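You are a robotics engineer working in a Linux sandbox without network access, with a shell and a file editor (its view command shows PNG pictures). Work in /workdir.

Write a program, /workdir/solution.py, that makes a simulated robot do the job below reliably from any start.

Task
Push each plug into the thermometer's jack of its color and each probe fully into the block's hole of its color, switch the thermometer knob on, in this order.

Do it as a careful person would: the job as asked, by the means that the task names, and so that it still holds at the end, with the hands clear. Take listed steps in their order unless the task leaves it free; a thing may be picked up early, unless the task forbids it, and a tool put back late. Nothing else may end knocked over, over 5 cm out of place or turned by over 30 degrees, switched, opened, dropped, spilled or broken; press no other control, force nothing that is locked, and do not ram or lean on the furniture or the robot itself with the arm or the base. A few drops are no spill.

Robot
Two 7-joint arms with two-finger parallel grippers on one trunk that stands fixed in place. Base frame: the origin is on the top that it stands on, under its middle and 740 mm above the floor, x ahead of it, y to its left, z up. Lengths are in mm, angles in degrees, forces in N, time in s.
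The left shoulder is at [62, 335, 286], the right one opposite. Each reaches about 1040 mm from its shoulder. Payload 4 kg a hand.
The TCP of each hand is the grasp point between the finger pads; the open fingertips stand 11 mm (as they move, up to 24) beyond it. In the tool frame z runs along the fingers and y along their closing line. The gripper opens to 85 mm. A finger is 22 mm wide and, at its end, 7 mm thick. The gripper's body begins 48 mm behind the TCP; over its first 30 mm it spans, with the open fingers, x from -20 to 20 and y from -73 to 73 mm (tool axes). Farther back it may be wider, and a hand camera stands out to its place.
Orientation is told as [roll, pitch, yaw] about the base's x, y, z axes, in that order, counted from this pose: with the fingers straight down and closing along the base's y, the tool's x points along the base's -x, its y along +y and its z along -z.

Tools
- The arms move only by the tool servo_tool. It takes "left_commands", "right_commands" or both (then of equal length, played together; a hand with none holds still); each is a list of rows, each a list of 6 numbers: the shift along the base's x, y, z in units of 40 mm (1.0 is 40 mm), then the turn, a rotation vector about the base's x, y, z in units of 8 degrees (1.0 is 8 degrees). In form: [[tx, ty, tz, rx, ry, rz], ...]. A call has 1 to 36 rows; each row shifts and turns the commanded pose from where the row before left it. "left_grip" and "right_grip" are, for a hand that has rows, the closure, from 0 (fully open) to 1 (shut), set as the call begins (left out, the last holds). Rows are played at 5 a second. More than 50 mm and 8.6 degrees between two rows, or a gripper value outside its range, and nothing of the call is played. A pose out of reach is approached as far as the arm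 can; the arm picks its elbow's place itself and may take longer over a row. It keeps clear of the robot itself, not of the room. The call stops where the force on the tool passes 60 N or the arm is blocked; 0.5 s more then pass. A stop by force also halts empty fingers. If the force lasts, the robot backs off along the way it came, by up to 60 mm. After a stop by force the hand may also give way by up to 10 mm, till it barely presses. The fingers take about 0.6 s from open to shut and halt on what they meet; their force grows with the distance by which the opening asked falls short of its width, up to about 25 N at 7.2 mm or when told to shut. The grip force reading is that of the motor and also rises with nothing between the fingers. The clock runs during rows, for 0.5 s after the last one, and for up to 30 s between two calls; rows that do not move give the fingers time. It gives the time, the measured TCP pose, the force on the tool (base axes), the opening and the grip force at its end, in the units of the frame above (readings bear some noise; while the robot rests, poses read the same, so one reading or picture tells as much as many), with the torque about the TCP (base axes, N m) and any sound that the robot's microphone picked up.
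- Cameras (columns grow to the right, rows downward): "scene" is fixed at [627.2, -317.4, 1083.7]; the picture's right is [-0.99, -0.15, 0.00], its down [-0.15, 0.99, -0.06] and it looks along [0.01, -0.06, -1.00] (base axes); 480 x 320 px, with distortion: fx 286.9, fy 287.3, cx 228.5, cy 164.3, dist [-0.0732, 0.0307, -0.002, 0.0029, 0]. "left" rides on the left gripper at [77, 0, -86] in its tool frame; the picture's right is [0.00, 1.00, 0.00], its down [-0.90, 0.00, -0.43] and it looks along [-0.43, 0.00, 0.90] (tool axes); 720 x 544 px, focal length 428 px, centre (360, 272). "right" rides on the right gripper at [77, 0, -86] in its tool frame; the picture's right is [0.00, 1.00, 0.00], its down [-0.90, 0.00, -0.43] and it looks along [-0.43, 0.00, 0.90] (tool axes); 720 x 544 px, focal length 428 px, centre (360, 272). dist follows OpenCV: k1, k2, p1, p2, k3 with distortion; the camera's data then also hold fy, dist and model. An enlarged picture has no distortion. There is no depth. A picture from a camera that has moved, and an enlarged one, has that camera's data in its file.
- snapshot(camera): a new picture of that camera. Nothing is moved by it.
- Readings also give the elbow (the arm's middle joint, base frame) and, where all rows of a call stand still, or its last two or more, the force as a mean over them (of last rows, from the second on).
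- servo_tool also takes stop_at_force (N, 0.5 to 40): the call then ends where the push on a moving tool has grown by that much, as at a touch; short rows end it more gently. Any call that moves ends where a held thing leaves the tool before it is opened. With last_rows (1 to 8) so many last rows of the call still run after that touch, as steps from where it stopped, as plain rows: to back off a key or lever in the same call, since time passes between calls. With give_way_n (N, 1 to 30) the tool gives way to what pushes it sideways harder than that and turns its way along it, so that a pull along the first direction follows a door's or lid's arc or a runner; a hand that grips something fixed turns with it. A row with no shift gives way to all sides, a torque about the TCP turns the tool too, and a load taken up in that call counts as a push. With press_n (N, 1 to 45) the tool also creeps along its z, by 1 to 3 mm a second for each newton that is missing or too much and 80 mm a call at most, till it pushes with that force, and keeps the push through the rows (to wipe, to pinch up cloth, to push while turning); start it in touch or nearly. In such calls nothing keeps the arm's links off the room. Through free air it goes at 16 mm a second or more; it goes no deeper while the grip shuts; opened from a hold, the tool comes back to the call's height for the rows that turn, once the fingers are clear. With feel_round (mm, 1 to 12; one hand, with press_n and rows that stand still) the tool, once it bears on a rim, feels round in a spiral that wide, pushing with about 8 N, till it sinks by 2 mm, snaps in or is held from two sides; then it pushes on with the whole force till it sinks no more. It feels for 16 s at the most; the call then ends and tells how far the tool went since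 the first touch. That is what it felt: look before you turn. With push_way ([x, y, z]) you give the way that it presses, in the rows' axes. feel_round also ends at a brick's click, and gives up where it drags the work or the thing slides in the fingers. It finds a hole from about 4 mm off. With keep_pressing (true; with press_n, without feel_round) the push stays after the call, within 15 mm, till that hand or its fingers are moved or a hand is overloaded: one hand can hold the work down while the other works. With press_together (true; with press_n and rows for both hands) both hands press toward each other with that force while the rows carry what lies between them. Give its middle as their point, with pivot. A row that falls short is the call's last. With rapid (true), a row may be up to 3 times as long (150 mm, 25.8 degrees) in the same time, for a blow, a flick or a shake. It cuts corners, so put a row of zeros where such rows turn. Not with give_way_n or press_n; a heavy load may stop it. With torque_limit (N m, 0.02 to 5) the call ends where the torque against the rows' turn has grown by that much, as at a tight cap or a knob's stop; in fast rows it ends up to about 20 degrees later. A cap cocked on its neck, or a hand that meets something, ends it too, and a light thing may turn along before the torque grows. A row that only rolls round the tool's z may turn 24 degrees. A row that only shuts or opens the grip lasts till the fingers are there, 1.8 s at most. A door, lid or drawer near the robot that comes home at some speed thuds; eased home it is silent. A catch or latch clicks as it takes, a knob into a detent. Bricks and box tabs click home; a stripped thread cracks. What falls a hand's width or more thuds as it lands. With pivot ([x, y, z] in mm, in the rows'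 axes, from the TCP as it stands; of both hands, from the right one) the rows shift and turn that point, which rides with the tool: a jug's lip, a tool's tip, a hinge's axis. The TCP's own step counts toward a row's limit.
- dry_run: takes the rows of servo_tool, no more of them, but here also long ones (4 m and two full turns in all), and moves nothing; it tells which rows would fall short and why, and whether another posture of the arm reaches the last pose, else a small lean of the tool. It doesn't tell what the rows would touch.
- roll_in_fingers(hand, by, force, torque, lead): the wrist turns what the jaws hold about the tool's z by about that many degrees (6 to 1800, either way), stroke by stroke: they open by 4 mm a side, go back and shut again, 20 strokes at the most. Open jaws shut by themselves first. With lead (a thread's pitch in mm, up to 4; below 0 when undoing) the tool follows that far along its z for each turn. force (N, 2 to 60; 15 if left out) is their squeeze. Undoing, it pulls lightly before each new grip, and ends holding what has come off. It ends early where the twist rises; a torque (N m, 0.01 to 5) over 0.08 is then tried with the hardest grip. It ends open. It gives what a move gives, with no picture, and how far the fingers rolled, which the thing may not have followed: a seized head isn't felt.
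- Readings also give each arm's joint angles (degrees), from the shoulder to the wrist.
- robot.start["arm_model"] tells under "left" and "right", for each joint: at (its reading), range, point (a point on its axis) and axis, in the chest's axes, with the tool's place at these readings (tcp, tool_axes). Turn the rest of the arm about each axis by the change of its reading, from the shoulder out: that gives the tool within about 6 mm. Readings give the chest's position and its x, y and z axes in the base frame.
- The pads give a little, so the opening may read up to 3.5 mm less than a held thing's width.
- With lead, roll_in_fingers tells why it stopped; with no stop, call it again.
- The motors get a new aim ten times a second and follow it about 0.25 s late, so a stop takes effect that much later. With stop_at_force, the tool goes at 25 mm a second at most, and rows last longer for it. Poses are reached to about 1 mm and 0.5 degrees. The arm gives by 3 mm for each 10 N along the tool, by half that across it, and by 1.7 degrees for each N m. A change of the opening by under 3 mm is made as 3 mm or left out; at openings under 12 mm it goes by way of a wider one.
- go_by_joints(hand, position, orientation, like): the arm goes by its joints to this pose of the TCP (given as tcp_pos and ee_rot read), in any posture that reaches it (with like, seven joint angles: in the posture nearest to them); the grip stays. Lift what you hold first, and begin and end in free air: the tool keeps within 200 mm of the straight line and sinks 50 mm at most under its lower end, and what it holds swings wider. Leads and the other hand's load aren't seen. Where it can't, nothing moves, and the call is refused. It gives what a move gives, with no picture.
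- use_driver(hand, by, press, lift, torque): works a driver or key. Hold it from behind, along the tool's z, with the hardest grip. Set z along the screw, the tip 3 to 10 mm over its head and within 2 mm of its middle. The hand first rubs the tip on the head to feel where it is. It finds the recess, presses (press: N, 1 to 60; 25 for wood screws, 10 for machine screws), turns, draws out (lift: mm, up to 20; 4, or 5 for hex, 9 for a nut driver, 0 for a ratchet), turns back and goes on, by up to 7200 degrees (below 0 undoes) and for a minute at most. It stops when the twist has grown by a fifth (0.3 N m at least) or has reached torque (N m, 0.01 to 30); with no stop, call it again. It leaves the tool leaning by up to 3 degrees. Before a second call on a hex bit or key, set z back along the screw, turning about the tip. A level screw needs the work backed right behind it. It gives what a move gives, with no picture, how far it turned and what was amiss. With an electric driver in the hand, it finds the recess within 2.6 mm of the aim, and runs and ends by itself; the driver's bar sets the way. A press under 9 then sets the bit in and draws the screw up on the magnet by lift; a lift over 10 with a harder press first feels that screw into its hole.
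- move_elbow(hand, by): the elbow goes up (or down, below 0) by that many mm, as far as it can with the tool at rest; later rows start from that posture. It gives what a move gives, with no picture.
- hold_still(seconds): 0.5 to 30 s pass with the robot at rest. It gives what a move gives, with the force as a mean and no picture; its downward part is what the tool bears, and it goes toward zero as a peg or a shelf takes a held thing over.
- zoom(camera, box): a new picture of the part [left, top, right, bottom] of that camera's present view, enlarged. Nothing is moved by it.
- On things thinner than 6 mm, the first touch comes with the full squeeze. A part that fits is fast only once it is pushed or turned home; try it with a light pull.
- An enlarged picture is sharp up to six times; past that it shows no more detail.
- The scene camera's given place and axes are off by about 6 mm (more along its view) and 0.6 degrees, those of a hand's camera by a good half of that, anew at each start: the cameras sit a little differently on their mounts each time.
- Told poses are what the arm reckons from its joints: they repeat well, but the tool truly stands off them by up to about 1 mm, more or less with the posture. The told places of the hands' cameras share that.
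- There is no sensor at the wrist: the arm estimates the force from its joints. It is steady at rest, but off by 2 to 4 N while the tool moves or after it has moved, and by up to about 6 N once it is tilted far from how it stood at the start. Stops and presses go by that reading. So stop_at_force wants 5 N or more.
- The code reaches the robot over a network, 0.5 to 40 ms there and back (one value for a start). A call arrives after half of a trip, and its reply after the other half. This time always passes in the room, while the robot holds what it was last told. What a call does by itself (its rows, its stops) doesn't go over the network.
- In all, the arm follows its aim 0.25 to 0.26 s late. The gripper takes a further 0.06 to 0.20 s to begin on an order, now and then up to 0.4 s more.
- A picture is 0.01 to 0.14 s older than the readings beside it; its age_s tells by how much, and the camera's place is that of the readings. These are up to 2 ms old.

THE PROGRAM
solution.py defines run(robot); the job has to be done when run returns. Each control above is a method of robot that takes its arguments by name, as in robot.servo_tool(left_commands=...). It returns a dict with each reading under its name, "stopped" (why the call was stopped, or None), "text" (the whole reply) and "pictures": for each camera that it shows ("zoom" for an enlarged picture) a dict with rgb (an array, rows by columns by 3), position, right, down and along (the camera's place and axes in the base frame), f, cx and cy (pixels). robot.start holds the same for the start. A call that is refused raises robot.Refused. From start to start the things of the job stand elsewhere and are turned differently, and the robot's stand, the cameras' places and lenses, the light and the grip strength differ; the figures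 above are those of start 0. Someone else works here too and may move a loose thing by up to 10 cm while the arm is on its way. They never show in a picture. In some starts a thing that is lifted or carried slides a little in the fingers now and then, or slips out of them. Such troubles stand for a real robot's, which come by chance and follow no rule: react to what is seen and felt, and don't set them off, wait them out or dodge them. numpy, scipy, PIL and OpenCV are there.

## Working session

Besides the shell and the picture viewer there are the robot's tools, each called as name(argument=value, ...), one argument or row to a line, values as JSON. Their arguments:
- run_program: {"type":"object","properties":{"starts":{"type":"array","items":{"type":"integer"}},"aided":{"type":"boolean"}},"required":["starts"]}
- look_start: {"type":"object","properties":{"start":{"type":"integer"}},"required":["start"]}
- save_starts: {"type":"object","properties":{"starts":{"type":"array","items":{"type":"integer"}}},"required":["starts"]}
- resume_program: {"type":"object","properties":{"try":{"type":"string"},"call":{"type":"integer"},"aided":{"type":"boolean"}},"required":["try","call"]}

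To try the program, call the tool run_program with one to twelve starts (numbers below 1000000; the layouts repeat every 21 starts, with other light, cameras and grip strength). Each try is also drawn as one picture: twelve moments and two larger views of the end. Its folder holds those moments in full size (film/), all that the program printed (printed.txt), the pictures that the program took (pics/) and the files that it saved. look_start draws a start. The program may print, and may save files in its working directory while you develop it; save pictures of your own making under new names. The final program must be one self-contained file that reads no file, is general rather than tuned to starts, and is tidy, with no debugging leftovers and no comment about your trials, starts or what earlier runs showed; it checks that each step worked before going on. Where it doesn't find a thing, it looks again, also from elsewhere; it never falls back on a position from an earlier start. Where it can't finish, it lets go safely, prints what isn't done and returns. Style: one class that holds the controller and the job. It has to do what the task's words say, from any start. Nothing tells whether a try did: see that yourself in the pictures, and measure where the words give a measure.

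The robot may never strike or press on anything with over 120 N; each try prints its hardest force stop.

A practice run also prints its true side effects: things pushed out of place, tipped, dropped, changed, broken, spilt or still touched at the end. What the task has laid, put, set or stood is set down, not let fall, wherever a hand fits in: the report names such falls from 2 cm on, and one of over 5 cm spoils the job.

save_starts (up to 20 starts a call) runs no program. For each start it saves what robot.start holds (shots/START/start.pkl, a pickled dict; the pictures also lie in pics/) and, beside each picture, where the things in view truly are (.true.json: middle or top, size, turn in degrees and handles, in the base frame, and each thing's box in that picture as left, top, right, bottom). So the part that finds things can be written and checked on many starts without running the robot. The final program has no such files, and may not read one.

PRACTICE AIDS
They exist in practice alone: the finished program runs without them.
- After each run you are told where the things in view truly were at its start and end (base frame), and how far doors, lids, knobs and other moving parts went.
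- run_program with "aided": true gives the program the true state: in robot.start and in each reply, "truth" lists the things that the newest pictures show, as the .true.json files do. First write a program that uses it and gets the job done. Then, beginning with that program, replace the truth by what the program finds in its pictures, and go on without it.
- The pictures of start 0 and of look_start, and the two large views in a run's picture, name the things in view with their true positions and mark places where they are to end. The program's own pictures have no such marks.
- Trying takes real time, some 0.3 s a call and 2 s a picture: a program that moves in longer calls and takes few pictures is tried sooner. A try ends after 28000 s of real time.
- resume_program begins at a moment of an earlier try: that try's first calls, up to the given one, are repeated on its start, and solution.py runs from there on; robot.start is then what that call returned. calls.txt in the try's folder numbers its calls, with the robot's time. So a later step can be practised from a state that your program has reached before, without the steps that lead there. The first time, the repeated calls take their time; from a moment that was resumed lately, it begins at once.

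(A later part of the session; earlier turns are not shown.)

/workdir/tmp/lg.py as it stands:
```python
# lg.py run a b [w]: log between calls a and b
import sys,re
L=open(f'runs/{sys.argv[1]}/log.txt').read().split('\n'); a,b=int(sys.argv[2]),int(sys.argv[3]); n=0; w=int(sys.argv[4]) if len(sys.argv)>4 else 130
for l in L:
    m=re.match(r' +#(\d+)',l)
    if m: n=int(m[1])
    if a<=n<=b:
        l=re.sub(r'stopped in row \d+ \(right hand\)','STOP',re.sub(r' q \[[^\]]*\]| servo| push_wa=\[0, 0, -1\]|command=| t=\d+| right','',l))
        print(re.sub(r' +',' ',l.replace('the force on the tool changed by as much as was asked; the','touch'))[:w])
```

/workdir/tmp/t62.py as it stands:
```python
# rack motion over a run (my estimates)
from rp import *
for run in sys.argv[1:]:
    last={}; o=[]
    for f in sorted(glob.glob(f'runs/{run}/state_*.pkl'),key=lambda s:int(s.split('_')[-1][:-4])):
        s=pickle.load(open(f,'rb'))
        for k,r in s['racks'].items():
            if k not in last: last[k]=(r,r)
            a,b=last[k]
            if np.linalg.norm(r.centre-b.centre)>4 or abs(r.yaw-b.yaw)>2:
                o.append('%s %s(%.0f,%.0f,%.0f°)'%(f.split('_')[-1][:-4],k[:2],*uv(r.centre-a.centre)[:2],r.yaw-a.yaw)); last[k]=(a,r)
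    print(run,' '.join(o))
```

```bash
cd /workdir && export PYTHONPATH=$PYTHONPATH:tmp; cat tmp/pv.py; python3 tmp/pv.py 036_start62 0.7 3 479 481 500 522 546 ; python3 tmp/lg.py 036_start62 545 600 130 | grep -v '^ #'
```

```text
# pv.py run scale cols n1 n2 ... [crop=x0,y0,x1,y1]: montage of my pictures by my call number
import sys,glob,cv2,numpy as np,os
def pic(run,n):
    st=sorted(glob.glob(f'runs/{run}/state_*.pkl'),key=lambda s:int(s.split('_')[-1][:-4]))
    ps=sorted([p for p in glob.glob(f'runs/{run}/pics/*_right.png')+glob.glob(f'runs/{run}/pics/*_zoom.png') if not os.path.basename(p).startswith('000_')],key=lambda s:int(os.path.basename(s).split('_')[0]))
    k=max(i for i,s in enumerate(st) if int(s.split('_')[-1][:-4])<=int(n)); return ps[k-len(st)]
if __name__=='__main__':
    a=sys.argv[1:]; crop=[x for x in a if x.startswith('crop=')]; a=[x for x in a if x not in crop]
    run,scale,cols=a[0],float(a[1]),int(a[2]); ims=[]
    if os.path.exists('tmp/a.png'): os.remove('tmp/a.png')
    for n in a[3:]:
        if ':' in n: run,n=n.split(':')
        im=cv2.imread(pic(run,n))
        if crop: x0,y0,x1,y1=map(int,crop[0][5:].split(',')); im=im[y0:y1,x0:x1]
        im=cv2.resize((255*(im/255.)**0.8).astype(np.uint8),None,fx=scale,fy=scale,interpolation=cv2.INTER_AREA if scale<1 else cv2.INTER_CUBIC)
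        cv2.putText(im,f'{run[4:]}:{n}',(3,12),0,0.45,(0,255,255),1); ims.append(im)
    while len(ims)%cols: ims.append(ims[0]*0)
    cv2.imwrite('tmp/a.png',np.vstack([np.hstack(ims[i:i+cols]) for i in range(0,len(ims),cols)]))
loose (<yellow probe c=[906.5 62.6 7. ] hd=135 sl=0 m=0.06>,<blue probe c=[775. 107.7 41. ] hd=-12 sl=0 m=0.16>,<purple probe c=[5
> inspect ((green,probe))
> sweep (((green,probe)))
loose (<red probe c=[769.2 5.5 7. ] hd=-166 sl=0 m=0.06>,<yellow probe c=[906.5 62.1 7. ] hd=135 sl=0 m=0.06>,<blue probe c=[775.3
> sweep (((green,probe)))
loose (<yellow probe c=[906.6 62.7 7. ] hd=135 sl=0 m=0.06>,<blue probe c=[775.5 107.4 41. ] hd=-11 sl=0 m=0.16>,<purple probe c=[
> sweep (((green,probe)),3)
loose (<red probe c=[769.3 5.9 7. ] hd=-166 sl=0 m=0.05>,<yellow probe c=[907. 62.5 7. ] hd=135 sl=0 m=0.06>,<blue probe c=[775.3 
> examine (<green probe c=[684. 349. 7.] hd=62 sl=0 m=0.57>,<view 584>)
< examine <green probe c=[709.6 289.4 118.8] hd=40 sl=-89 m=0.20>
 truth [709.2 289.2 90. ] hd -5.0 tilt 0 err [ 0.1 -0.1 58.8]
< inspect (<green probe c=[709.6 289.4 118.8] hd=40 sl=-89 m=0.20>,<view 598>)
 truth [709.2 289.2 90. ] hd -5.0 tilt 0 err [ 0.1 -0.1 58.8]
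< choose_grip None
< choose_grip None
> examine (<green probe c=[709.6 289.4 118.8] hd=40 sl=-89 m=0.20>,<view 598>)
```

View /workdir/tmp/a.png

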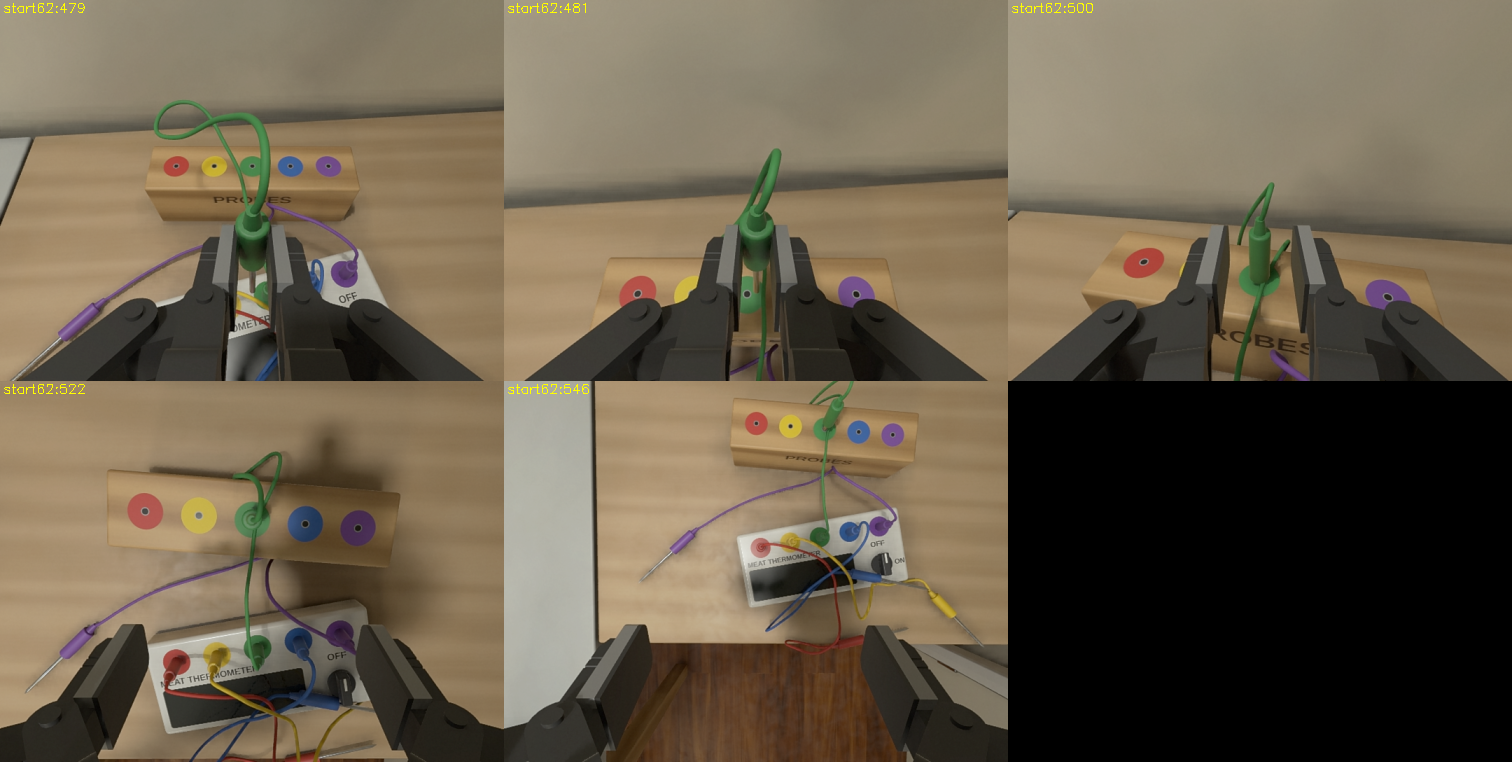

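```bash
cd /workdir && export PYTHONPATH=$PYTHONPATH:tmp; python3 tmp/lg.py 036_start57 690 776 110 | sed -n '/> seat/,$p' | cut -c1-110
```

```text
(no output)
```

```bash
cd /workdir && export PYTHONPATH=$PYTHONPATH:tmp; python3 tmp/lg.py 036_start57 575 776 100 | sed -n '/> seat/,$p' | grep -v ' 32 \[' | cut -c1-100 | head -120
```

```text
> seat ()
 #589 23 [624.5 127.6 237.4] F [ 0.7 -0.4 0.6] w 13.1 
 #590 snapshot
< arch_side 1
 #591 7 [604.6 193.5 238.2] F [ 0.7 -0.3 0.1] w 13.1 
 #592 snapshot
 #593 8 [638. 266.9 207.4] F [ 0.1 -1.2 2.2] w 13.1 
 #594 snapshot
< find_hole [639.4 291.1 80. ]
< fit_held <red probe c=[645.5 285.8 195. ] hd=-117 sl=87 m=20.46>
 truth [645.6 286.4 164. ] hd 260.0 tilt 3 err [0.6 0.8 1.1]
 #595 4 [635.1 265.7 207.5] F [ 0.7 -0.9 -0.2] w 13.1 
 #596 snapshot
< find_hole [639.1 290.8 80. ]
< fit_held <red probe c=[643.7 283.4 193.5] hd=-92 sl=90 m=26.25>
 truth [643.5 282.8 163. ] hd 255.0 tilt 0 err [0.2 0.6 0.5]
< cord_near None
 #597 1 [624.3 275.7 194.9] F [ 1. -1.3 0.9] w 13.1 
 #598 22 stop_at=6 [624.3 275.7 184.7] F [ 1.1 -1.6 2.5] w 13.1 STOP: touch
 #599 1 [624.3 275.4 189.5] F [ 0.4 -0.6 1. ] w 13.1 
 touched err [10.9 -8.4 17.6]
 #600 2 [625.2 275.6 188.4] F [ 0.3 -1. 0.2] w 13.1 
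 #601 zoom
 held <red probe c=[633.8 293.4 173.5] hd=-67 sl=90>
< find_point [-0. 0.5 0. ]
< find_hole [638.9 290.7 80. ]
 #602 2 [629.8 273.6 189.3] F [ 0.1 -0.4 1.6] w 13.1 
 #603 2 [631.4 273.4 189.2] F [ 0.1 -1.3 1.5] w 13.1 
 #604 11 stop_at=6 [631.2 273.2 176.1] F [ 0.8 -0.7 2.3] w 13.1 
< enter True
 #605 14 stop_at=12 [631.2 273.2 145.1] F [ 1.5 0.9 -3.3] w 13.1 STOP: touch
 #606 6 press_n=17.0 [630.8 275.1 135.9] F [-3.6 -4.2 9.8] w 13.1 
 #607 6 press_n=17.0 [630.7 274.6 122.7] F [-2. -2.9 9.4] w 13.1 
 #608 6 press_n=17.0 [630.7 274.5 120.1] F [-1.5 -1.5 14.6] w 13.1 
 #609 6 press_n=17.0 [630.7 274.9 119.9] F [-0.3 -1.2 16.7] w 13.1 
 #610 7 press_n=17.0 [630.8 275.1 120.2] F [-0.2 -3.1 17.3] w 13.1 
 #611 7 press_n=17.0 [630.9 273.9 119.6] F [-1.5 -0.8 16.1] w 13.1 
 #612 7 press_n=17.0 [630. 274.1 119. ] F [ 1.9 1.4 16.8] w 13.1 
 #613 7 press_n=17.0 [630.4 273.6 118.1] F [ 0.8 0.6 16.4] w 13.1 
 #614 6 press_n=17.0 [630.2 273.4 117.6] F [ 2.4 4.1 16.2] w 13.1 
 #615 8 press_n=17.0 [630.7 274.6 118.6] F [-0.5 -3.4 17.8] w 13.1 
 #616 6 press_n=4 [630.7 274.8 120.5] F [0.5 0.7 6.6] w 13.1 
 #617 snapshot
< standing_out 6.00
 #618 3 grip=0.68 [630. 273.2 116.3] F [ 1.1 -0.2 1.4] w 27.2 
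 #619 1 [629.7 272.9 126.6] F [ 0.5 -1.2 -0.5] w 27.2 
 #620 3 [614.5 239.4 153.3] F [ 0.6 -0.1 0.4] w 27.2 
> push_on_end ((red,probe),20)
 #621 3 grip=0.68 [614.8 239.6 153.1] F [ 0.6 -0.2 0.3] w 27.2 
 #622 9 [645. 230.2 156.3] F [ 0.4 -0.4 1.5] w 27.2 
 #623 snapshot
< standing_out 7.50
 #624 3 grip=0.0 [644.9 230.4 156.2] F [ 0.7 -0.4 1.3] w 85.1 
 #625 14 [640. 240.5 217.3] F [1.1 1.1 0.2] w 85.1 
 #626 snapshot
< find_hole None
 #627 3 grip=0.68 [639.9 240.5 216.5] F [ 0.4 1.2 -0.1] w 27.2 
 #628 13 [643.5 230.7 156.8] F [-0.1 -0.9 3. ] w 27.2 
 #629 snapshot
< standing_out 6.50
 #630 1 grip=0.88 [643.3 240.6 146.6] F [ 0.9 -0.1 2.1] w 10.2 
 #631 3 [640.4 275.5 146.3] F [ 1.4 -0.3 1. ] w 10.2 
 #632 8 stop_at=6 [639.9 275.3 140.9] F [ 2.3 -0.4 1.3] w 10.2 STOP: touch 
 #633 12 press_n=20 [639.6 274.9 136.7] F [ 0.3 -0.9 16.8] w 10.9 
 #634 6 press_n=4 [639.9 275. 137.4] F [ 0.6 -0.1 6.7] w 10.9 
 #635 1 [640.2 275.2 139.7] F [1.3 0.5 1.3] w 10.2 
 #636 3 [644. 230.4 157.7] F [2.3 1.3 0.1] w 10.2 
 #637 3 grip=0.68 [644.1 230.4 157.7] F [2.3 1.4 0.1] w 27.2 
< push_on_end 3.35
> push_on_end ((red,probe),30)
 #638 3 grip=0.68 [644.1 230.4 157.7] F [2.3 1.4 0.1] w 27.2 
 #639 4 [643.8 230.6 156.5] F [1.8 0.6 0.4] w 27.2 
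 #640 snapshot
< standing_out 3.50
 #641 3 grip=0.0 [643.8 230.6 156.4] F [1.8 0.5 0.4] w 85.1 
 #642 14 [639. 240.1 216. ] F [-1.6 0.3 0.2] w 84.8 
 #643 snapshot
< find_hole None
 #644 3 grip=0.68 [639.1 240.7 216.4] F [-0.2 -0.1 -0.3] w 26.9 
 #645 13 [643.9 230.2 156.2] F [1.1 0.8 1.8] w 26.9 
 #646 snapshot
< standing_out 5.00
 #647 1 grip=0.88 [643. 240.1 145. ] F [ 1.3 -0.3 1.1] w 10.9 
 #648 3 [639.4 274.9 145.4] F [ 1.2 -0.9 1.5] w 10.9 
 #649 7 stop_at=6 [639.9 275.1 137.4] F [1.1 0.1 3. ] w 11.2 STOP: touch 
 #650 12 press_n=30 [639.9 275.2 134.5] F [ 0.7 -1.1 25.9] w 12.5 
 #651 6 press_n=4 [640.2 275.2 137.5] F [1. 1.3 9.7] w 7.7 
 #652 1 [639.6 275.1 140.8] F [ 2.2 0.2 -0.9] w 6.7 
 #653 3 [639.9 264. 145.3] F [-0.1 -0. -0.9] w 10.9 STOP: the held thing left the tool; the commande
 #654 3 grip=0.68 [639.9 263.8 145.4] F [ 0.1 -0.8 0. ] w 26.9 
< push_on_end 3.38
> grip_again (<red probe c=[-0.7 -0.1 24.8] hd=45 sl=-36>)
 #655 3 grip=0.0 [639.9 263.8 145.4] F [ 0.1 -1. 0.5] w 85.1 
 #656 14 [638.7 241.1 217.2] F [ 0.1 -0.4 -0.3] w 85.1 
 #657 snapshot
 #658 3 grip=0.68 [638.6 241.2 216.2] F [ 0.2 -0.3 -0.1] w 26.9 
 #659 10 [633.4 235.3 153.6] F [ 0.1 -0.9 0.7] w 26.9 
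 #660 4 [637.5 272.8 117.1] F [-0.6 -0.1 0.3] w 26.9 
 #661 4 grip=1.0 [637.3 272.6 117.2] F [-0. -0.3 -0.5] w 13.1 
< grip_again True
> draw_out ([ 0.4 -0.6 1. ])
 #662 6 press_n=4 [637.3 272.6 117.1] F [-0.5 -1.5 3.7] w 13.1 
 #683 2 [637.2 272.9 174.2] F [ 0.4 -0.1 -0.8] w 13.1 
 #684 2 [637.4 272.7 181.8] F [ 0.4 -0.6 0.1] w 13.1 
 #685 2 [637.9 272.9 189.4] F [ 1.6 -0.7 -1.9] w 13.1 
 #686 6 [637.7 272.9 213.1] F [ 1.1 -0.1 -0.4] w 13.1 
< draw_out True
 #687 10 [623.8 127.3 239.8] F [ 0.7 -0.3 0.3] w 13.1 
 #688 snapshot
< arch_side 1
 #689 11 [575. 235. 239.8] F [-0.3 0.3 0.7] w 13.1 
 #690 snapshot
 #691 7 [625.1 272. 209.1] F [ 0.4 -1.5 0.4] w 13.1 
 #692 snapshot
< find_hole [639.4 293.9 80. ]
< fit_held <red probe c=[641.1 285.6 191.7] hd=-21 sl=90 m=58.17>
 truth [641.3 286.4 159. ] hd 216.0 tilt 0 err [-0.4 -0.7 2.7]
 #693 1 [628.7 275. 198.8] F [ 0.4 -0.6 1. ] w 13.1 
 #694 22 stop_at=6 [628.3 275.9 190.2] F [1. 0.4 1.1] w 13.1 STOP: touch
 #695 1 [628.1 275.4 193.9] F [-0.8 1.1 -0.7] w 13.1 
```

```bash
cd /workdir && export PYTHONPATH=$PYTHONPATH:tmp; python3 tmp/lg.py 036_start57 696 776 100 | grep -v '^ #' | cut -c1-100; python3 tmp/pv.py 036_start57 0.7 3 590 592 596 623 626 657 690 692 750
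```

```text
 touched err [ 6.4 -12.3 13.7]
> brush ([639.4 293.9 80. ],[-0.7 -0.7 0. ],16)
< find_hole [639.1 294.2 80. ]
< fit_held <red probe c=[641.1 286.4 193. ] hd=49 sl=88 m=33.41>
 truth [639.9 285. 165. ] hd 216.0 tilt 2 err [ 0.6 0.7 -2. ]
< cord_near None
 touched err [ 7.4 -12.2 20.4]
 held <red probe c=[635.3 298.3 174.2] hd=20 sl=90>
< find_point [-1.5 -1.1 0. ]
< find_hole [639.2 294. 80. ]
< enter True
< standing_out 4.50
> push_on_end ((red,probe),20)
< standing_out 5.00
< find_hole None
< standing_out 5.00
< push_on_end 2.76
> push_on_end ((red,probe),30)
< standing_out 3.50
< find_hole None
< standing_out 2.00
< push_on_end 2.64
> grip_again (<red probe c=[-3.4 -2.1 29.9] hd=45 sl=-33>)
< grip_again True
> draw_out ([0.4 0.1 0.4])
!! draw_out it slipped from the fingers
> install ((red,probe))
> clear_socket ((red,probe))
```

View /workdir/tmp/a.png

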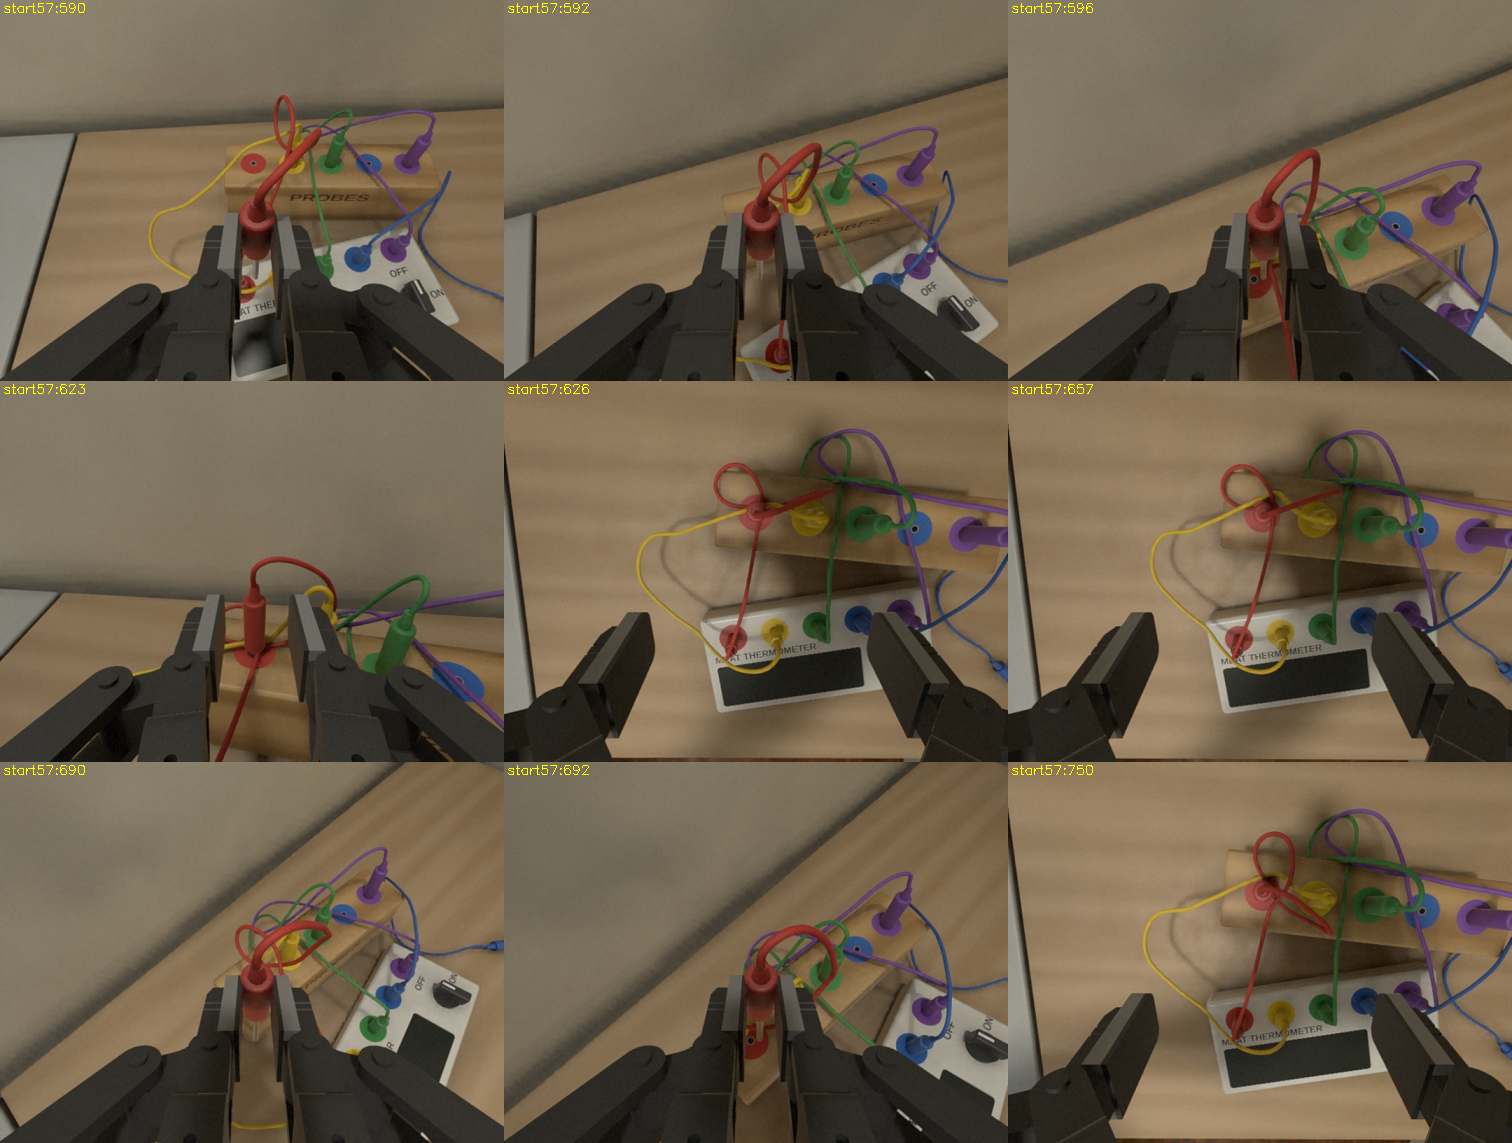

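```bash
cd /workdir && export PYTHONPATH=$PYTHONPATH:tmp; for r in 44 47 50 52 53 55 56 57 59 60 61 62; do echo "== $r"; awk '/^ +#/{match($0,/#[0-9]+/); n=substr($0,RSTART,RLENGTH)} /^> push_on_end/{p=$3} /^< push_on_end/{ if ($3=="None" || $3>1.2 || $3<-1) printf "%s %s %s; ", n,p,$3} /^> draw_out/{printf "%s DRAW; ",n} /^> brush/{printf "%s br; ",n} /^!!/{printf "%s %s; ",n,$2}' runs/036_start$r/log.txt | sed 's/((//g; s/,probe)//g' | cut -c1-700; echo; done
```

```text
== 44
#450 green,10) 3.04; 

== 47
#78 purple,plug),10) 4.06; #90 purple,plug),30) 4.24; #98 DRAW; #135 purple,plug),10) 4.64; #147 purple,plug),30) 4.48; #154 DRAW; #160 seat; #212 purple,plug),10) 5.02; #229 purple,plug),30) 5.08; #236 DRAW; #279 purple,plug),10) 4.64; #291 purple,plug),30) 5.06; #298 DRAW; #300 draw_out; #342 green,plug),10) 3.04; #359 green,plug),30) 3.08; #366 DRAW; #407 green,plug),10) 3.20; #418 green,plug),30) 3.18; #425 DRAW; #431 seat; #486 green,plug),10) 2.70; #503 green,plug),30) 2.68; #510 DRAW; #545 green,plug),10) 3.08; #556 green,plug),30) 2.98; #563 DRAW; #580 br; #609 green,plug),10) 2.88; #620 green,plug),30) 3.05; #682 yellow,plug),10) 2.89; #693 yellow,plug),30) 2.76; #701 DRAW; #738 yel

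== 50
#68 purple,plug),10) 9.60; #81 purple,plug),30) 5.18; #88 DRAW; #126 purple,plug),10) 5.27; #137 purple,plug),30) 5.20; #145 DRAW; #151 seat; #197 purple,plug),10) 7.65; #208 purple,plug),30) 4.44; #215 DRAW; #251 purple,plug),10) 7.69; #262 purple,plug),30) 6.26; #269 DRAW; #285 br; #318 purple,plug),10) 6.96; #329 purple,plug),30) 2.40; #375 green,plug),10) 6.90; #386 green,plug),30) 5.50; #393 DRAW; #429 green,plug),10) 1.60; #440 green,plug),30) 2.24; #449 DRAW; #452 draw_out; #510 inspect; #572 yellow,plug),10) 5.34; #583 yellow,plug),30) 3.64; #590 DRAW; #630 yellow,plug),10) 5.10; #641 yellow,plug),30) 4.19; #648 DRAW; #655 seat; #681 lay_down; #737 yellow,plug),10) 6.84; #748 yellow,

== 52
#366 lay_down; #386 lay_down; #821 yellow,20) 2.12; #838 yellow,30) 2.18; 

== 53

== 55
#650 br; 

== 56
#489 pick; #506 pick; #747 green,plug),20) -17.78; 

== 57
#637 red,20) 3.35; #654 red,30) 3.38; #661 DRAW; #698 br; #744 red,20) 2.76; #761 red,30) 2.64; #768 DRAW; #775 draw_out; #837 tow; #955 hover; #1016 hover; #1080 hover; #1144 hover; 

== 59

== 60

== 61
#82 pick; #106 pick; #725 inspect; #796 inspect; #888 inspect; #940 inspect; #995 inspect; #1047 inspect; 

== 62
#63 purple,plug),10) None; #231 seat; #253 lay_down; #356 br; #368 br; #508 green,10) 2.44; #519 green,30) 2.30; #528 DRAW; #543 draw_out; #602 tow; #818 br; #909 hover; #952 inspect; #1010 hover; #1090 tow; 
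```

```bash
cd /workdir && export PYTHONPATH=$PYTHONPATH:tmp; python3 tmp/lg.py 036_start44 436 464 100; python3 tmp/lg.py 036_start52 800 842 100; python3 tmp/pv.py 036_start44 0.7 3 420 423 442 036_start52:801 812 829
```

```text
 #436 3 grip=0.68 [686.8 272. 113.1] F [ 2.1 -0.6 3.5] w 27.3 
 #437 1 [686.7 272.1 123. ] F [ 0.5 -0.1 -1. ] w 27.3 
 #438 3 [682.6 234.2 148.2] F [ 2.5 2.1 -0.7] w 27.3 
> push_on_end ((green,probe),10)
 #439 3 grip=0.68 [682.6 234.5 148. ] F [ 2.6 2.1 -0.6] w 27.3 
 #440 7 [696.7 232. 156.7] F [ 0.7 -0.1 0.8] w 27.3 
 #441 snapshot
< standing_out 3.00
 #442 1 grip=0.88 [695.5 240.6 142.4] F [1. 0.1 1.1] w 10.5 
 #443 3 [691.9 276.5 143.4] F [ 2.5 -1.4 2.5] w 10.5 
 #444 2 [693.5 276.1 143.5] F [ 1. -0.3 0.5] w 10.5 
 #445 7 stop_at=6 [693.5 276.3 137.4] F [ 1.6 -1.8 2.8] w 10.5 STOP: touch 
 #446 12 press_n=10 [694. 276.6 136.9] F [ 0.9 -2.9 9. ] w 10.5 
 #447 6 press_n=4 [693.7 276.5 137.2] F [ 0.6 -0.4 5.2] w 10.5 
 #448 1 [693.5 276.3 140.4] F [ 1.9 -0.4 -1.4] w 10.5 
 #449 3 [697.1 231.9 158.7] F [1.1 0. 0.4] w 10.5 
 #450 3 grip=0.68 [697.1 231.9 158.7] F [1.2 0.1 0.4] w 27.3 
< push_on_end 3.04
> push_on_end ((green,probe),30)
 #451 3 grip=0.68 [697.1 231.9 158.7] F [1.1 0.1 0.4] w 27.3 
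 #452 4 [696.4 230.9 156.7] F [ 0.4 -0.3 2.1] w 27.3 
 #453 snapshot
< standing_out 1.50
 #454 1 grip=0.88 [695.9 241.7 142.2] F [ 0.9 -0.6 -0.7] w 10.5 
 #455 3 [692.7 276.8 141.7] F [ 0.7 -1.1 0. ] w 10.5 
 #456 6 stop_at=6 [693.2 276.9 136.8] F [0.1 0.2 2.2] w 10.5 STOP: touch 
 #457 12 press_n=30 [693.5 279. 133.8] F [-0.4 -3.1 24.8] w 10.9 
 #458 6 press_n=4 [692.8 277.9 135.2] F [2. 1.2 9.7] w 10.5 
 #459 1 [692.4 276.3 137.8] F [ 1.5 -0.8 -0.2] w 10.5 
 #460 3 [696. 232.4 156. ] F [2.2 0.9 0.8] w 10.5 
 #461 3 grip=0.68 [696.1 232.6 154.9] F [2.1 1. 0.9] w 27.3 
< push_on_end 1.11
> install ((purple,probe))
> clear_socket ((purple,probe))
 #462 3 grip=0.0 [696.1 232.6 154.8] F [2. 1.1 1. ] w 85.0 
 #463 14 [774.6 234.5 217.1] F [ 1.1 -0.2 0.9] w 85.0 
 #464 snapshot
< cord_near None
 #800 6 press_n=4 [614.3 294.7 134.4] F [-0.6 -2.8 8.1] w 10.8 
 #801 1 [613.7 294.5 138. ] F [ 0.1 -2.9 0.6] w 10.8 
 #802 3 [615.7 249.6 156.9] F [-0.4 -1.8 0.5] w 10.8 
 #803 3 grip=0.68 [616. 249.7 156.8] F [-0.2 -1.8 0.4] w 26.7 
< push_on_end 0.28
> push_on_end ((yellow,probe),20)
 #804 3 grip=0.68 [615.9 249.6 156.7] F [-0.3 -1.8 0.4] w 26.7 
 #805 5 [656.9 243.2 156.2] F [-1.1 -3.3 1.8] w 26.7 
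 #806 snapshot
< standing_out -1.00
 #807 3 grip=0.0 [656.5 242.9 155.9] F [-0.9 -3.4 1.7] w 85.2 
 #808 14 [655.3 253.4 217. ] F [ 0.6 -2.1 1.2] w 85.2 
 #809 snapshot
< find_hole None
 #810 3 grip=0.68 [655.1 253.4 216.9] F [ 0.7 -2. 1.1] w 27.3 
 #811 13 [656.9 243.7 155.8] F [ 0.3 -3.3 2.5] w 27.3 
 #812 snapshot
< standing_out 0.50
 #813 1 grip=0.88 [656.2 254. 142.6] F [ 0.1 -4.7 2.4] w 10.5 
 #814 3 [654.7 288.4 142.6] F [ 0.6 -6.6 2. ] w 10.5 
 #815 2 [656.2 289.2 142.1] F [-1.2 -4.2 4.7] w 10.8 
 #816 6 stop_at=6 [655.8 290.3 136.7] F [-1. -3.8 5. ] w 10.8 STOP: touch 
 #817 12 press_n=20 [656.6 292.7 135.2] F [-3.4 -3.4 17.8] w 10.8 
 #818 6 press_n=4 [655.8 290.3 136.4] F [-2.6 -1.6 8. ] w 10.8 
 #819 1 [656.4 289.3 139.4] F [-2.5 -1.7 0.3] w 10.8 
 #820 3 [658. 244.8 158.3] F [ 0.1 -1.3 1.7] w 10.5 
 #821 3 grip=0.68 [658. 244.8 158.1] F [-0.2 -0.5 1.6] w 27.3 
< push_on_end 2.12
> push_on_end ((yellow,probe),30)
 #822 3 grip=0.68 [658. 244.8 158.1] F [-0.2 -0.4 1.5] w 27.3 
 #823 4 [656.3 243.2 157. ] F [ 1.3 -2.3 2.5] w 27.3 
 #824 snapshot
< standing_out -1.00
 #825 3 grip=0.0 [656.7 244. 156.7] F [ 0.2 -2.8 1.7] w 85.2 
 #826 14 [655.6 253.8 216.6] F [ 0.6 -2. 0.9] w 85.2 
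 #827 snapshot
< find_hole None
 #828 3 grip=0.68 [655.5 253.9 216.6] F [ 0.5 -2. 0.9] w 27.3 
 #829 13 [656. 243.2 155.6] F [-0.1 -3.2 2. ] w 27.3 
 #830 snapshot
< standing_out 0.50
 #831 1 grip=0.88 [655.8 253.4 142.6] F [ 0.5 -4.7 3.2] w 9.9 
 #832 3 [655.3 287.4 142.3] F [ 0.1 -3.7 1.4] w 9.9 
 #833 6 stop_at=6 [655. 288.6 136.7] F [-0.8 -3. 3.6] w 10.5 STOP: touch 
 #834 12 press_n=30 [655.1 292.7 133.8] F [-2.7 -4.1 25.4] w 10.5 
 #835 6 press_n=4 [655. 287.9 136.3] F [-1. -1.5 10.5] w 10.5 
 #836 1 [655. 287.2 139.5] F [-0.2 -1.8 0.3] w 10.5 
 #837 3 [657.2 243.4 158.3] F [ 0.4 -1.4 1.7] w 9.9 
 #838 3 grip=0.68 [657. 243.6 158. ] F [ 0.5 -1.4 1.6] w 27.3 
< push_on_end 2.18
> check_row (plug)
 #839 3 grip=0.0 [657. 243.5 158. ] F [ 0.5 -1.5 1.6] w 85.2 
 #840 12 [670.1 93.2 118.2] F [ 0.6 -2.2 1.7] w 85.2 
 #841 snapshot
< standing_out 2.50
< standing_out 0.00
< standing_out 0.50
< standing_out -1.50
< standing_out -1.50
> switch_on ()
 #842 3 grip=0.0 [669.9 93.2 117.9] F [ 0.6 -2.1 1.8] w 85.2 
```

View /workdir/tmp/a.png

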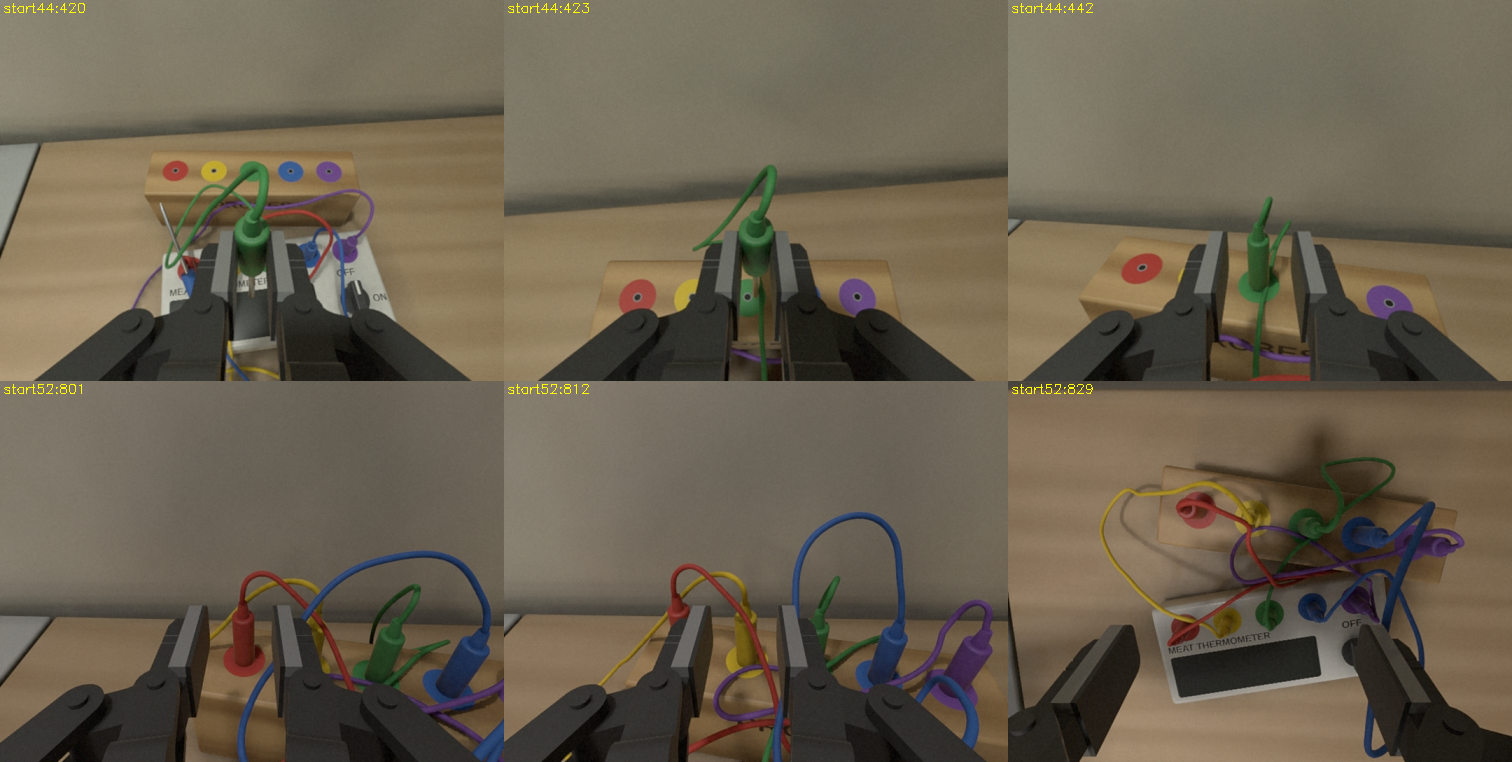

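```bash
cd /workdir && export PYTHONPATH=$PYTHONPATH:tmp; for r in 036_start47 036_start50 036_start57 035_start6; do echo == $r; awk '/^> draw_out/{on=1; printf "DRAW "; k=0} on&&/^ +#/{k++; if ($0 ~ /heard/) {match($0,/heard.*/); printf "%d:%s ",k,substr($0,RSTART+7)}} on&&/^(<|!!) draw_out/{on=0; printf "[%d] %s; ",k,$3}' runs/$r/log.txt | cut -c1-600; echo; done; python3 tmp/lg.py 036_start57 662 686 80; python3 tmp/lg.py 036_start50 86 96 100
```

```text
== 036_start47
DRAW 4:pop [7] True; DRAW 5:pop [6] True; DRAW 4:pop [7] True; DRAW 2:pop [2] it; DRAW 4:pop [7] True; DRAW 5:pop [6] True; DRAW 4:pop [7] True; DRAW 4:pop [7] True; DRAW 4:pop [7] True; DRAW 2:snap 5:pop [7] True; DRAW 5:pop [7] True; DRAW 4:pop [7] True; DRAW 4:pop [7] True; DRAW 5:pop [6] True; DRAW 4:pop [7] True; DRAW 5:pop [6] True; DRAW [8] True; 

== 036_start50
DRAW 5:pop [7] True; DRAW 5:pop [6] True; DRAW 6:pop [7] True; DRAW 5:pop [6] True; DRAW 6:pop [7] True; DRAW [3] it; DRAW 4:pop [7] True; DRAW 5:pop [7] True; DRAW 5:pop [7] True; DRAW 5:pop [7] True; DRAW 5:pop [7] True; DRAW 5:pop [7] True; DRAW 4:pop [7] True; DRAW 4:pop [7] True; DRAW 4:pop [7] True; 

== 036_start57
DRAW [25] True; DRAW [7] it; 

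== 035_start6
DRAW 17:pop [24] True; 

 #662 6 press_n=4 [637.3 272.6 117.1] F [-0.5 -1.5 3.7] w 13.1 
 #663 32 [636.7 272.7 117.7] F [-0.1 1.1 1. ] w 13.1 
 #664 32 [637.5 273. 122.6] F [-1.2 1.3 0.1] w 13.1 
 #665 32 [637.5 272.3 125.3] F [-0.7 1.8 -0.9] w 13.1 
 #666 32 [637.1 272.4 127.1] F [-0.4 -0.6 -0.7] w 13.1 
 #667 32 [637.3 272.6 129.8] F [-1.2 -0.1 0.4] w 13.1 
 #668 32 [637.4 272.1 132.2] F [-1.1 -0.1 -0.6] w 13.1 
 #669 32 [637.3 273. 135. ] F [-2.2 -0.5 -1.3] w 13.1 
 #670 32 [637.1 272.7 136.4] F [-0.4 -0.7 -0.1] w 13.1 
 #671 32 [637.5 272. 139.6] F [-1. -0.7 -3.3] w 13.1 
 #672 32 [637. 272.6 141.3] F [-1. -1.4 -3. ] w 13.1 
 #673 32 [637.3 273.2 144.2] F [-2. -1. -3.2] w 13.1 
 #674 32 [637.2 272.2 146.4] F [-1.2 -1.1 -2. ] w 13.1 
 #675 32 [637.2 272.3 149.1] F [-1.6 -2.1 -1.3] w 13.1 
 #676 32 [637.4 273.1 151.2] F [-0.8 -1.1 -2.5] w 13.1 
 #677 32 [638. 272.1 154.4] F [-0.8 0.4 0.5] w 13.1 
 #678 32 [636.9 273. 156.5] F [ 0.1 -0.5 -0.3] w 13.1 
 #679 32 [637.5 272.7 158.2] F [-0.4 -0.6 -2.2] w 13.1 
 #680 32 [637.3 272. 161.6] F [-0.3 -0.7 2. ] w 13.1 
 #681 32 [637.5 272.8 163.6] F [-0.2 0.2 -0.3] w 13.1 
 #682 32 [637.3 272.7 166.5] F [-0.4 -0.6 1.4] w 13.1 
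 #683 2 [637.2 272.9 174.2] F [ 0.4 -0.1 -0.8] w 13.1 
 #684 2 [637.4 272.7 181.8] F [ 0.4 -0.6 0.1] w 13.1 
 #685 2 [637.9 272.9 189.4] F [ 1.6 -0.7 -1.9] w 13.1 
 #686 6 [637.7 272.9 213.1] F [ 1.1 -0.1 -0.4] w 13.1 
< draw_out True
 #86 9 [788.1 145.2 102.4] F [-2.5 0.4 3.9] w 25.5 
 #87 4 [789.8 179.1 64.4] F [-2. 0.7 6.1] w 25.5 
 #88 4 grip=1.0 [789.4 179.2 64.6] F [-2.6 1.5 6.3] w 11.9 
< grip_again True
> draw_out ([-1.7 1.3 5.6])
 #89 6 press_n=4 [789.4 178.9 64.6] F [-1.9 1.7 4.6] w 11.9 
 #90 32 [790.2 178.4 67.6] F [-1.1 -0.1 2.4] w 11.9 
 #91 32 [789.2 178.5 69.6] F [-1.6 0.6 0.8] w 11.9 
 #92 32 [788.9 179.7 73.4] F [-1.3 0.6 4.4] w 11.9 
 #93 32 [789.5 179.1 75.4] F [-2.5 1.7 7.6] w 11.9 heard: pop
 #94 2 [789.4 178.8 82.9] F [-0.4 1.5 4.3] w 11.9 
 #95 6 [789.3 179.1 104.4] F [-0.9 0.9 3.6] w 11.9 
< draw_out True
 #96 8 [789.5 89.4 129.9] F [-2.6 1. 5.7] w 11.9 
```

```bash
cd /workdir && export PYTHONPATH=$PYTHONPATH:tmp; python3 tmp/t62.py 036_start56 036_start52; python3 tmp/lg.py 036_start56 468 512 125
```

```text
036_start56 007 pl(-5,4,-1°) 007 pr(-4,3,1°) 009 pl(-10,4,-1°) 009 pr(-9,3,1°) 011 pl(-1,-2,-1°) 011 pr(0,-2,1°) 013 pl(-8,-2,-1°) 013 pr(-7,-3,1°) 355 pl(-5,-9,-3°) 395 pl(-141,5,-27°) 512 pl(-146,-0,-22°) 761 pl(-148,11,-21°) 764 pl(-143,14,-24°)
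036_start52 007 pl(-3,-5,-1°) 007 pr(-3,-4,-1°) 009 pl(-1,-9,-1°) 009 pr(-1,-8,-1°) 011 pl(0,-1,-1°) 013 pl(2,-5,-1°) 013 pr(3,-6,-0°) 750 pr(0,-12,-14°) 767 pl(-23,13,6°) 865 pl(-21,18,3°)
 #468 12 press_n=10 [721.2 276.4 134.3] F [ 0.8 -0.2 9.1] w 10.0 
 #469 6 press_n=4 [721. 276.5 134.6] F [0.9 0.3 5.2] w 10.0 
 #470 1 [721.2 276.5 138.2] F [-0.3 2.1 2.4] w 10.0 
 #471 3 [723.9 232.3 156.1] F [-0.6 1.1 2.1] w 10.0 
 #472 3 grip=0.68 [723.9 232.2 156.1] F [-0.6 0.7 2.5] w 27.1 
< push_on_end 0.40
> install ((purple,probe))
> clear_socket ((purple,probe))
 #473 3 grip=0.0 [724. 232.3 156. ] F [-0.6 0.7 2.5] w 85.2 
 #474 14 [803.7 233.3 217.7] F [-0.6 0.8 0.7] w 85.2 
 #475 snapshot
< cord_near None
 #476 3 grip=0.0 [803.5 233.6 217.4] F [-0.6 1.2 0.3] w 85.2 
> sweep (((purple,probe)))
 #477 14 [486.3 91.9 345.3] F [-0.4 0.4 -0.1] w 85.2 
 #478 snapshot
loose (<yellow probe c=[542.8 65.3 7. ] hd=141 sl=0 m=0.05>,<purple probe c=[458.9 249.9 7. ] hd=47 sl=-0 m=0.09>)
> inspect ((purple,probe))
 #479 10 [459.6 177.8 144.8] F [-2.1 0.5 1.5] w 85.2 
 #480 snapshot
< inspect (<purple probe c=[458.7 250.3 7. ] hd=45 sl=0 m=0.05>,<view 480>)
 truth [438.4 227.7 7. ] hd 226.0 tilt 90 err [-0.9 1.3 -0. ]
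< choose_grip None
< choose_grip <grip 15 90 -6 r0 cost 64>
> hover (<purple probe c=[458.7 250.3 7. ] hd=45 sl=0 m=0.05>,<view 480>,<grip 15 90 -6 r0 cost 64>)
 #481 3 grip=0.36 [459.6 177.6 144.8] F [-2. 0.6 1.5] w 54.4 
 #482 17 [449.4 259.6 85.4] F [-1.4 0.3 1.2] w 54.4 
 #483 snapshot
< hover <purple probe c=[458.5 250.4 6.9] hd=45 sl=0 m=0.06>
 truth [438.4 227.7 7. ] hd 226.0 tilt 90 err [-1.2 1.5 -0.1]
> pick (<purple probe c=[458.5 250.4 6.9] hd=45 sl=0 m=0.06>,<grip 15 90 -6 r0 cost -1>)
 #484 3 grip=0.36 [449.6 259.6 85.9] F [-1.3 0.4 1.3] w 54.4 
 #485 3 [449.5 259. 46.3] F [-1.8 1.6 1. ] w 54.4 
 #486 7 stop_at=6 [449.6 259.1 27.5] F [-0.5 1.5 2. ] w 54.4 
 #487 4 grip=1.0 [447. 262.1 34.5] F [-2.6 0.8 8.8] w 0.0 STOP: the force on the tool passed its limit at 60 N (the reading
 #488 3 grip=0.36 [447.4 262.1 33.6] F [-1.1 0.2 1.2] w 54.4 
 #489 3 [436.2 272.2 87.4] F [-1.5 1.6 -0.3] w 54.4 
!! pick the fingers did not close on it alone
> install ((purple,probe))
> clear_socket ((purple,probe))
 #490 3 grip=0.0 [436.3 271.2 86.2] F [-0.5 1. 0.8] w 85.2 
 #491 17 [804.1 234.4 216.7] F [-0.3 1. 0.9] w 85.2 
 #492 snapshot
< cord_near None
 #493 3 grip=0.0 [803.9 234.5 217. ] F [-0.3 0.9 0.8] w 85.2 
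> sweep (((purple,probe)))
 #494 14 [486.1 91.8 345.3] F [-0.9 -0.2 1.3] w 85.2 
 #495 snapshot
loose (<yellow probe c=[542.1 64.3 7. ] hd=142 sl=0 m=0.04>,<purple probe c=[469.3 264.8 7. ] hd=45 sl=0 m=0.12>)
> inspect ((purple,probe))
 #496 10 [469.7 193. 145. ] F [-1.1 1.7 0.9] w 85.2 
 #497 snapshot
< inspect (<purple probe c=[468.8 264.8 7. ] hd=45 sl=0 m=0.07>,<view 497>)
 truth [448.3 241.8 7. ] hd 225.0 tilt 90 err [-0.7 1.7 -0. ]
< choose_grip None
< choose_grip <grip 0 90 0 r0 cost 55>
> hover (<purple probe c=[468.8 264.8 7. ] hd=45 sl=0 m=0.07>,<view 497>,<grip 0 90 0 r0 cost 55>)
 #498 3 grip=0.36 [469.9 193. 145.2] F [-1.3 1.7 0.9] w 54.4 
 #499 15 [468.5 264.2 87.7] F [-0.8 1.9 -1.2] w 54.4 
 #500 snapshot
< hover <purple probe c=[468.4 265.1 6.9] hd=45 sl=0 m=0.08>
 truth [448.3 241.8 7. ] hd 225.0 tilt 90 err [-1.3 2.1 -0.1]
> pick (<purple probe c=[468.4 265.1 6.9] hd=45 sl=0 m=0.08>,<grip 0 90 0 r0 cost -1>)
 #501 3 grip=0.36 [468.6 264.5 88.2] F [-0.7 2. -1.2] w 54.4 
 #502 3 [467.8 265.5 48.9] F [-3.1 1. 0.3] w 54.4 
 #503 7 stop_at=6 [468.2 265.5 29.8] F [-1.6 0.9 0. ] w 54.4 
 #504 4 grip=1.0 [465.7 266.4 37.2] F [-4.5 -2.5 11.6] w 0.0 STOP: the held thing left the tool; the commanded pose is now th
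 #505 3 grip=0.36 [465.6 266.6 36.9] F [-1.3 -0.1 1.2] w 54.4 
 #506 3 [465.8 266.5 92.1] F [-1.6 1.7 0.4] w 54.4 
!! pick the fingers did not close on it alone
> install ((yellow,probe))
> clear_socket ((yellow,probe))
 #507 3 grip=0.0 [465.7 266.6 92.1] F [-1.6 1.7 0.4] w 85.2 
 #508 13 [677.3 245.6 216.4] F [-1.3 1.6 0. ] w 85.2 
 #509 snapshot
< cord_near None
 #510 3 grip=0.0 [677.2 245.7 216.6] F [-1.3 1.5 -0.1] w 85.2 
> sweep (((yellow,probe)))
 #511 11 [482. 91.5 345.6] F [-1.4 1. 0.5] w 85.2 
 #512 snapshot
loose (<yellow probe c=[541.3 63.5 7. ] hd=141 sl=0 m=0.06>,<blue probe c=[749.2 52.3 7. ] hd=6 sl=-0 m=0.07>,<purple probe c
> inspect ((yellow,probe))
```

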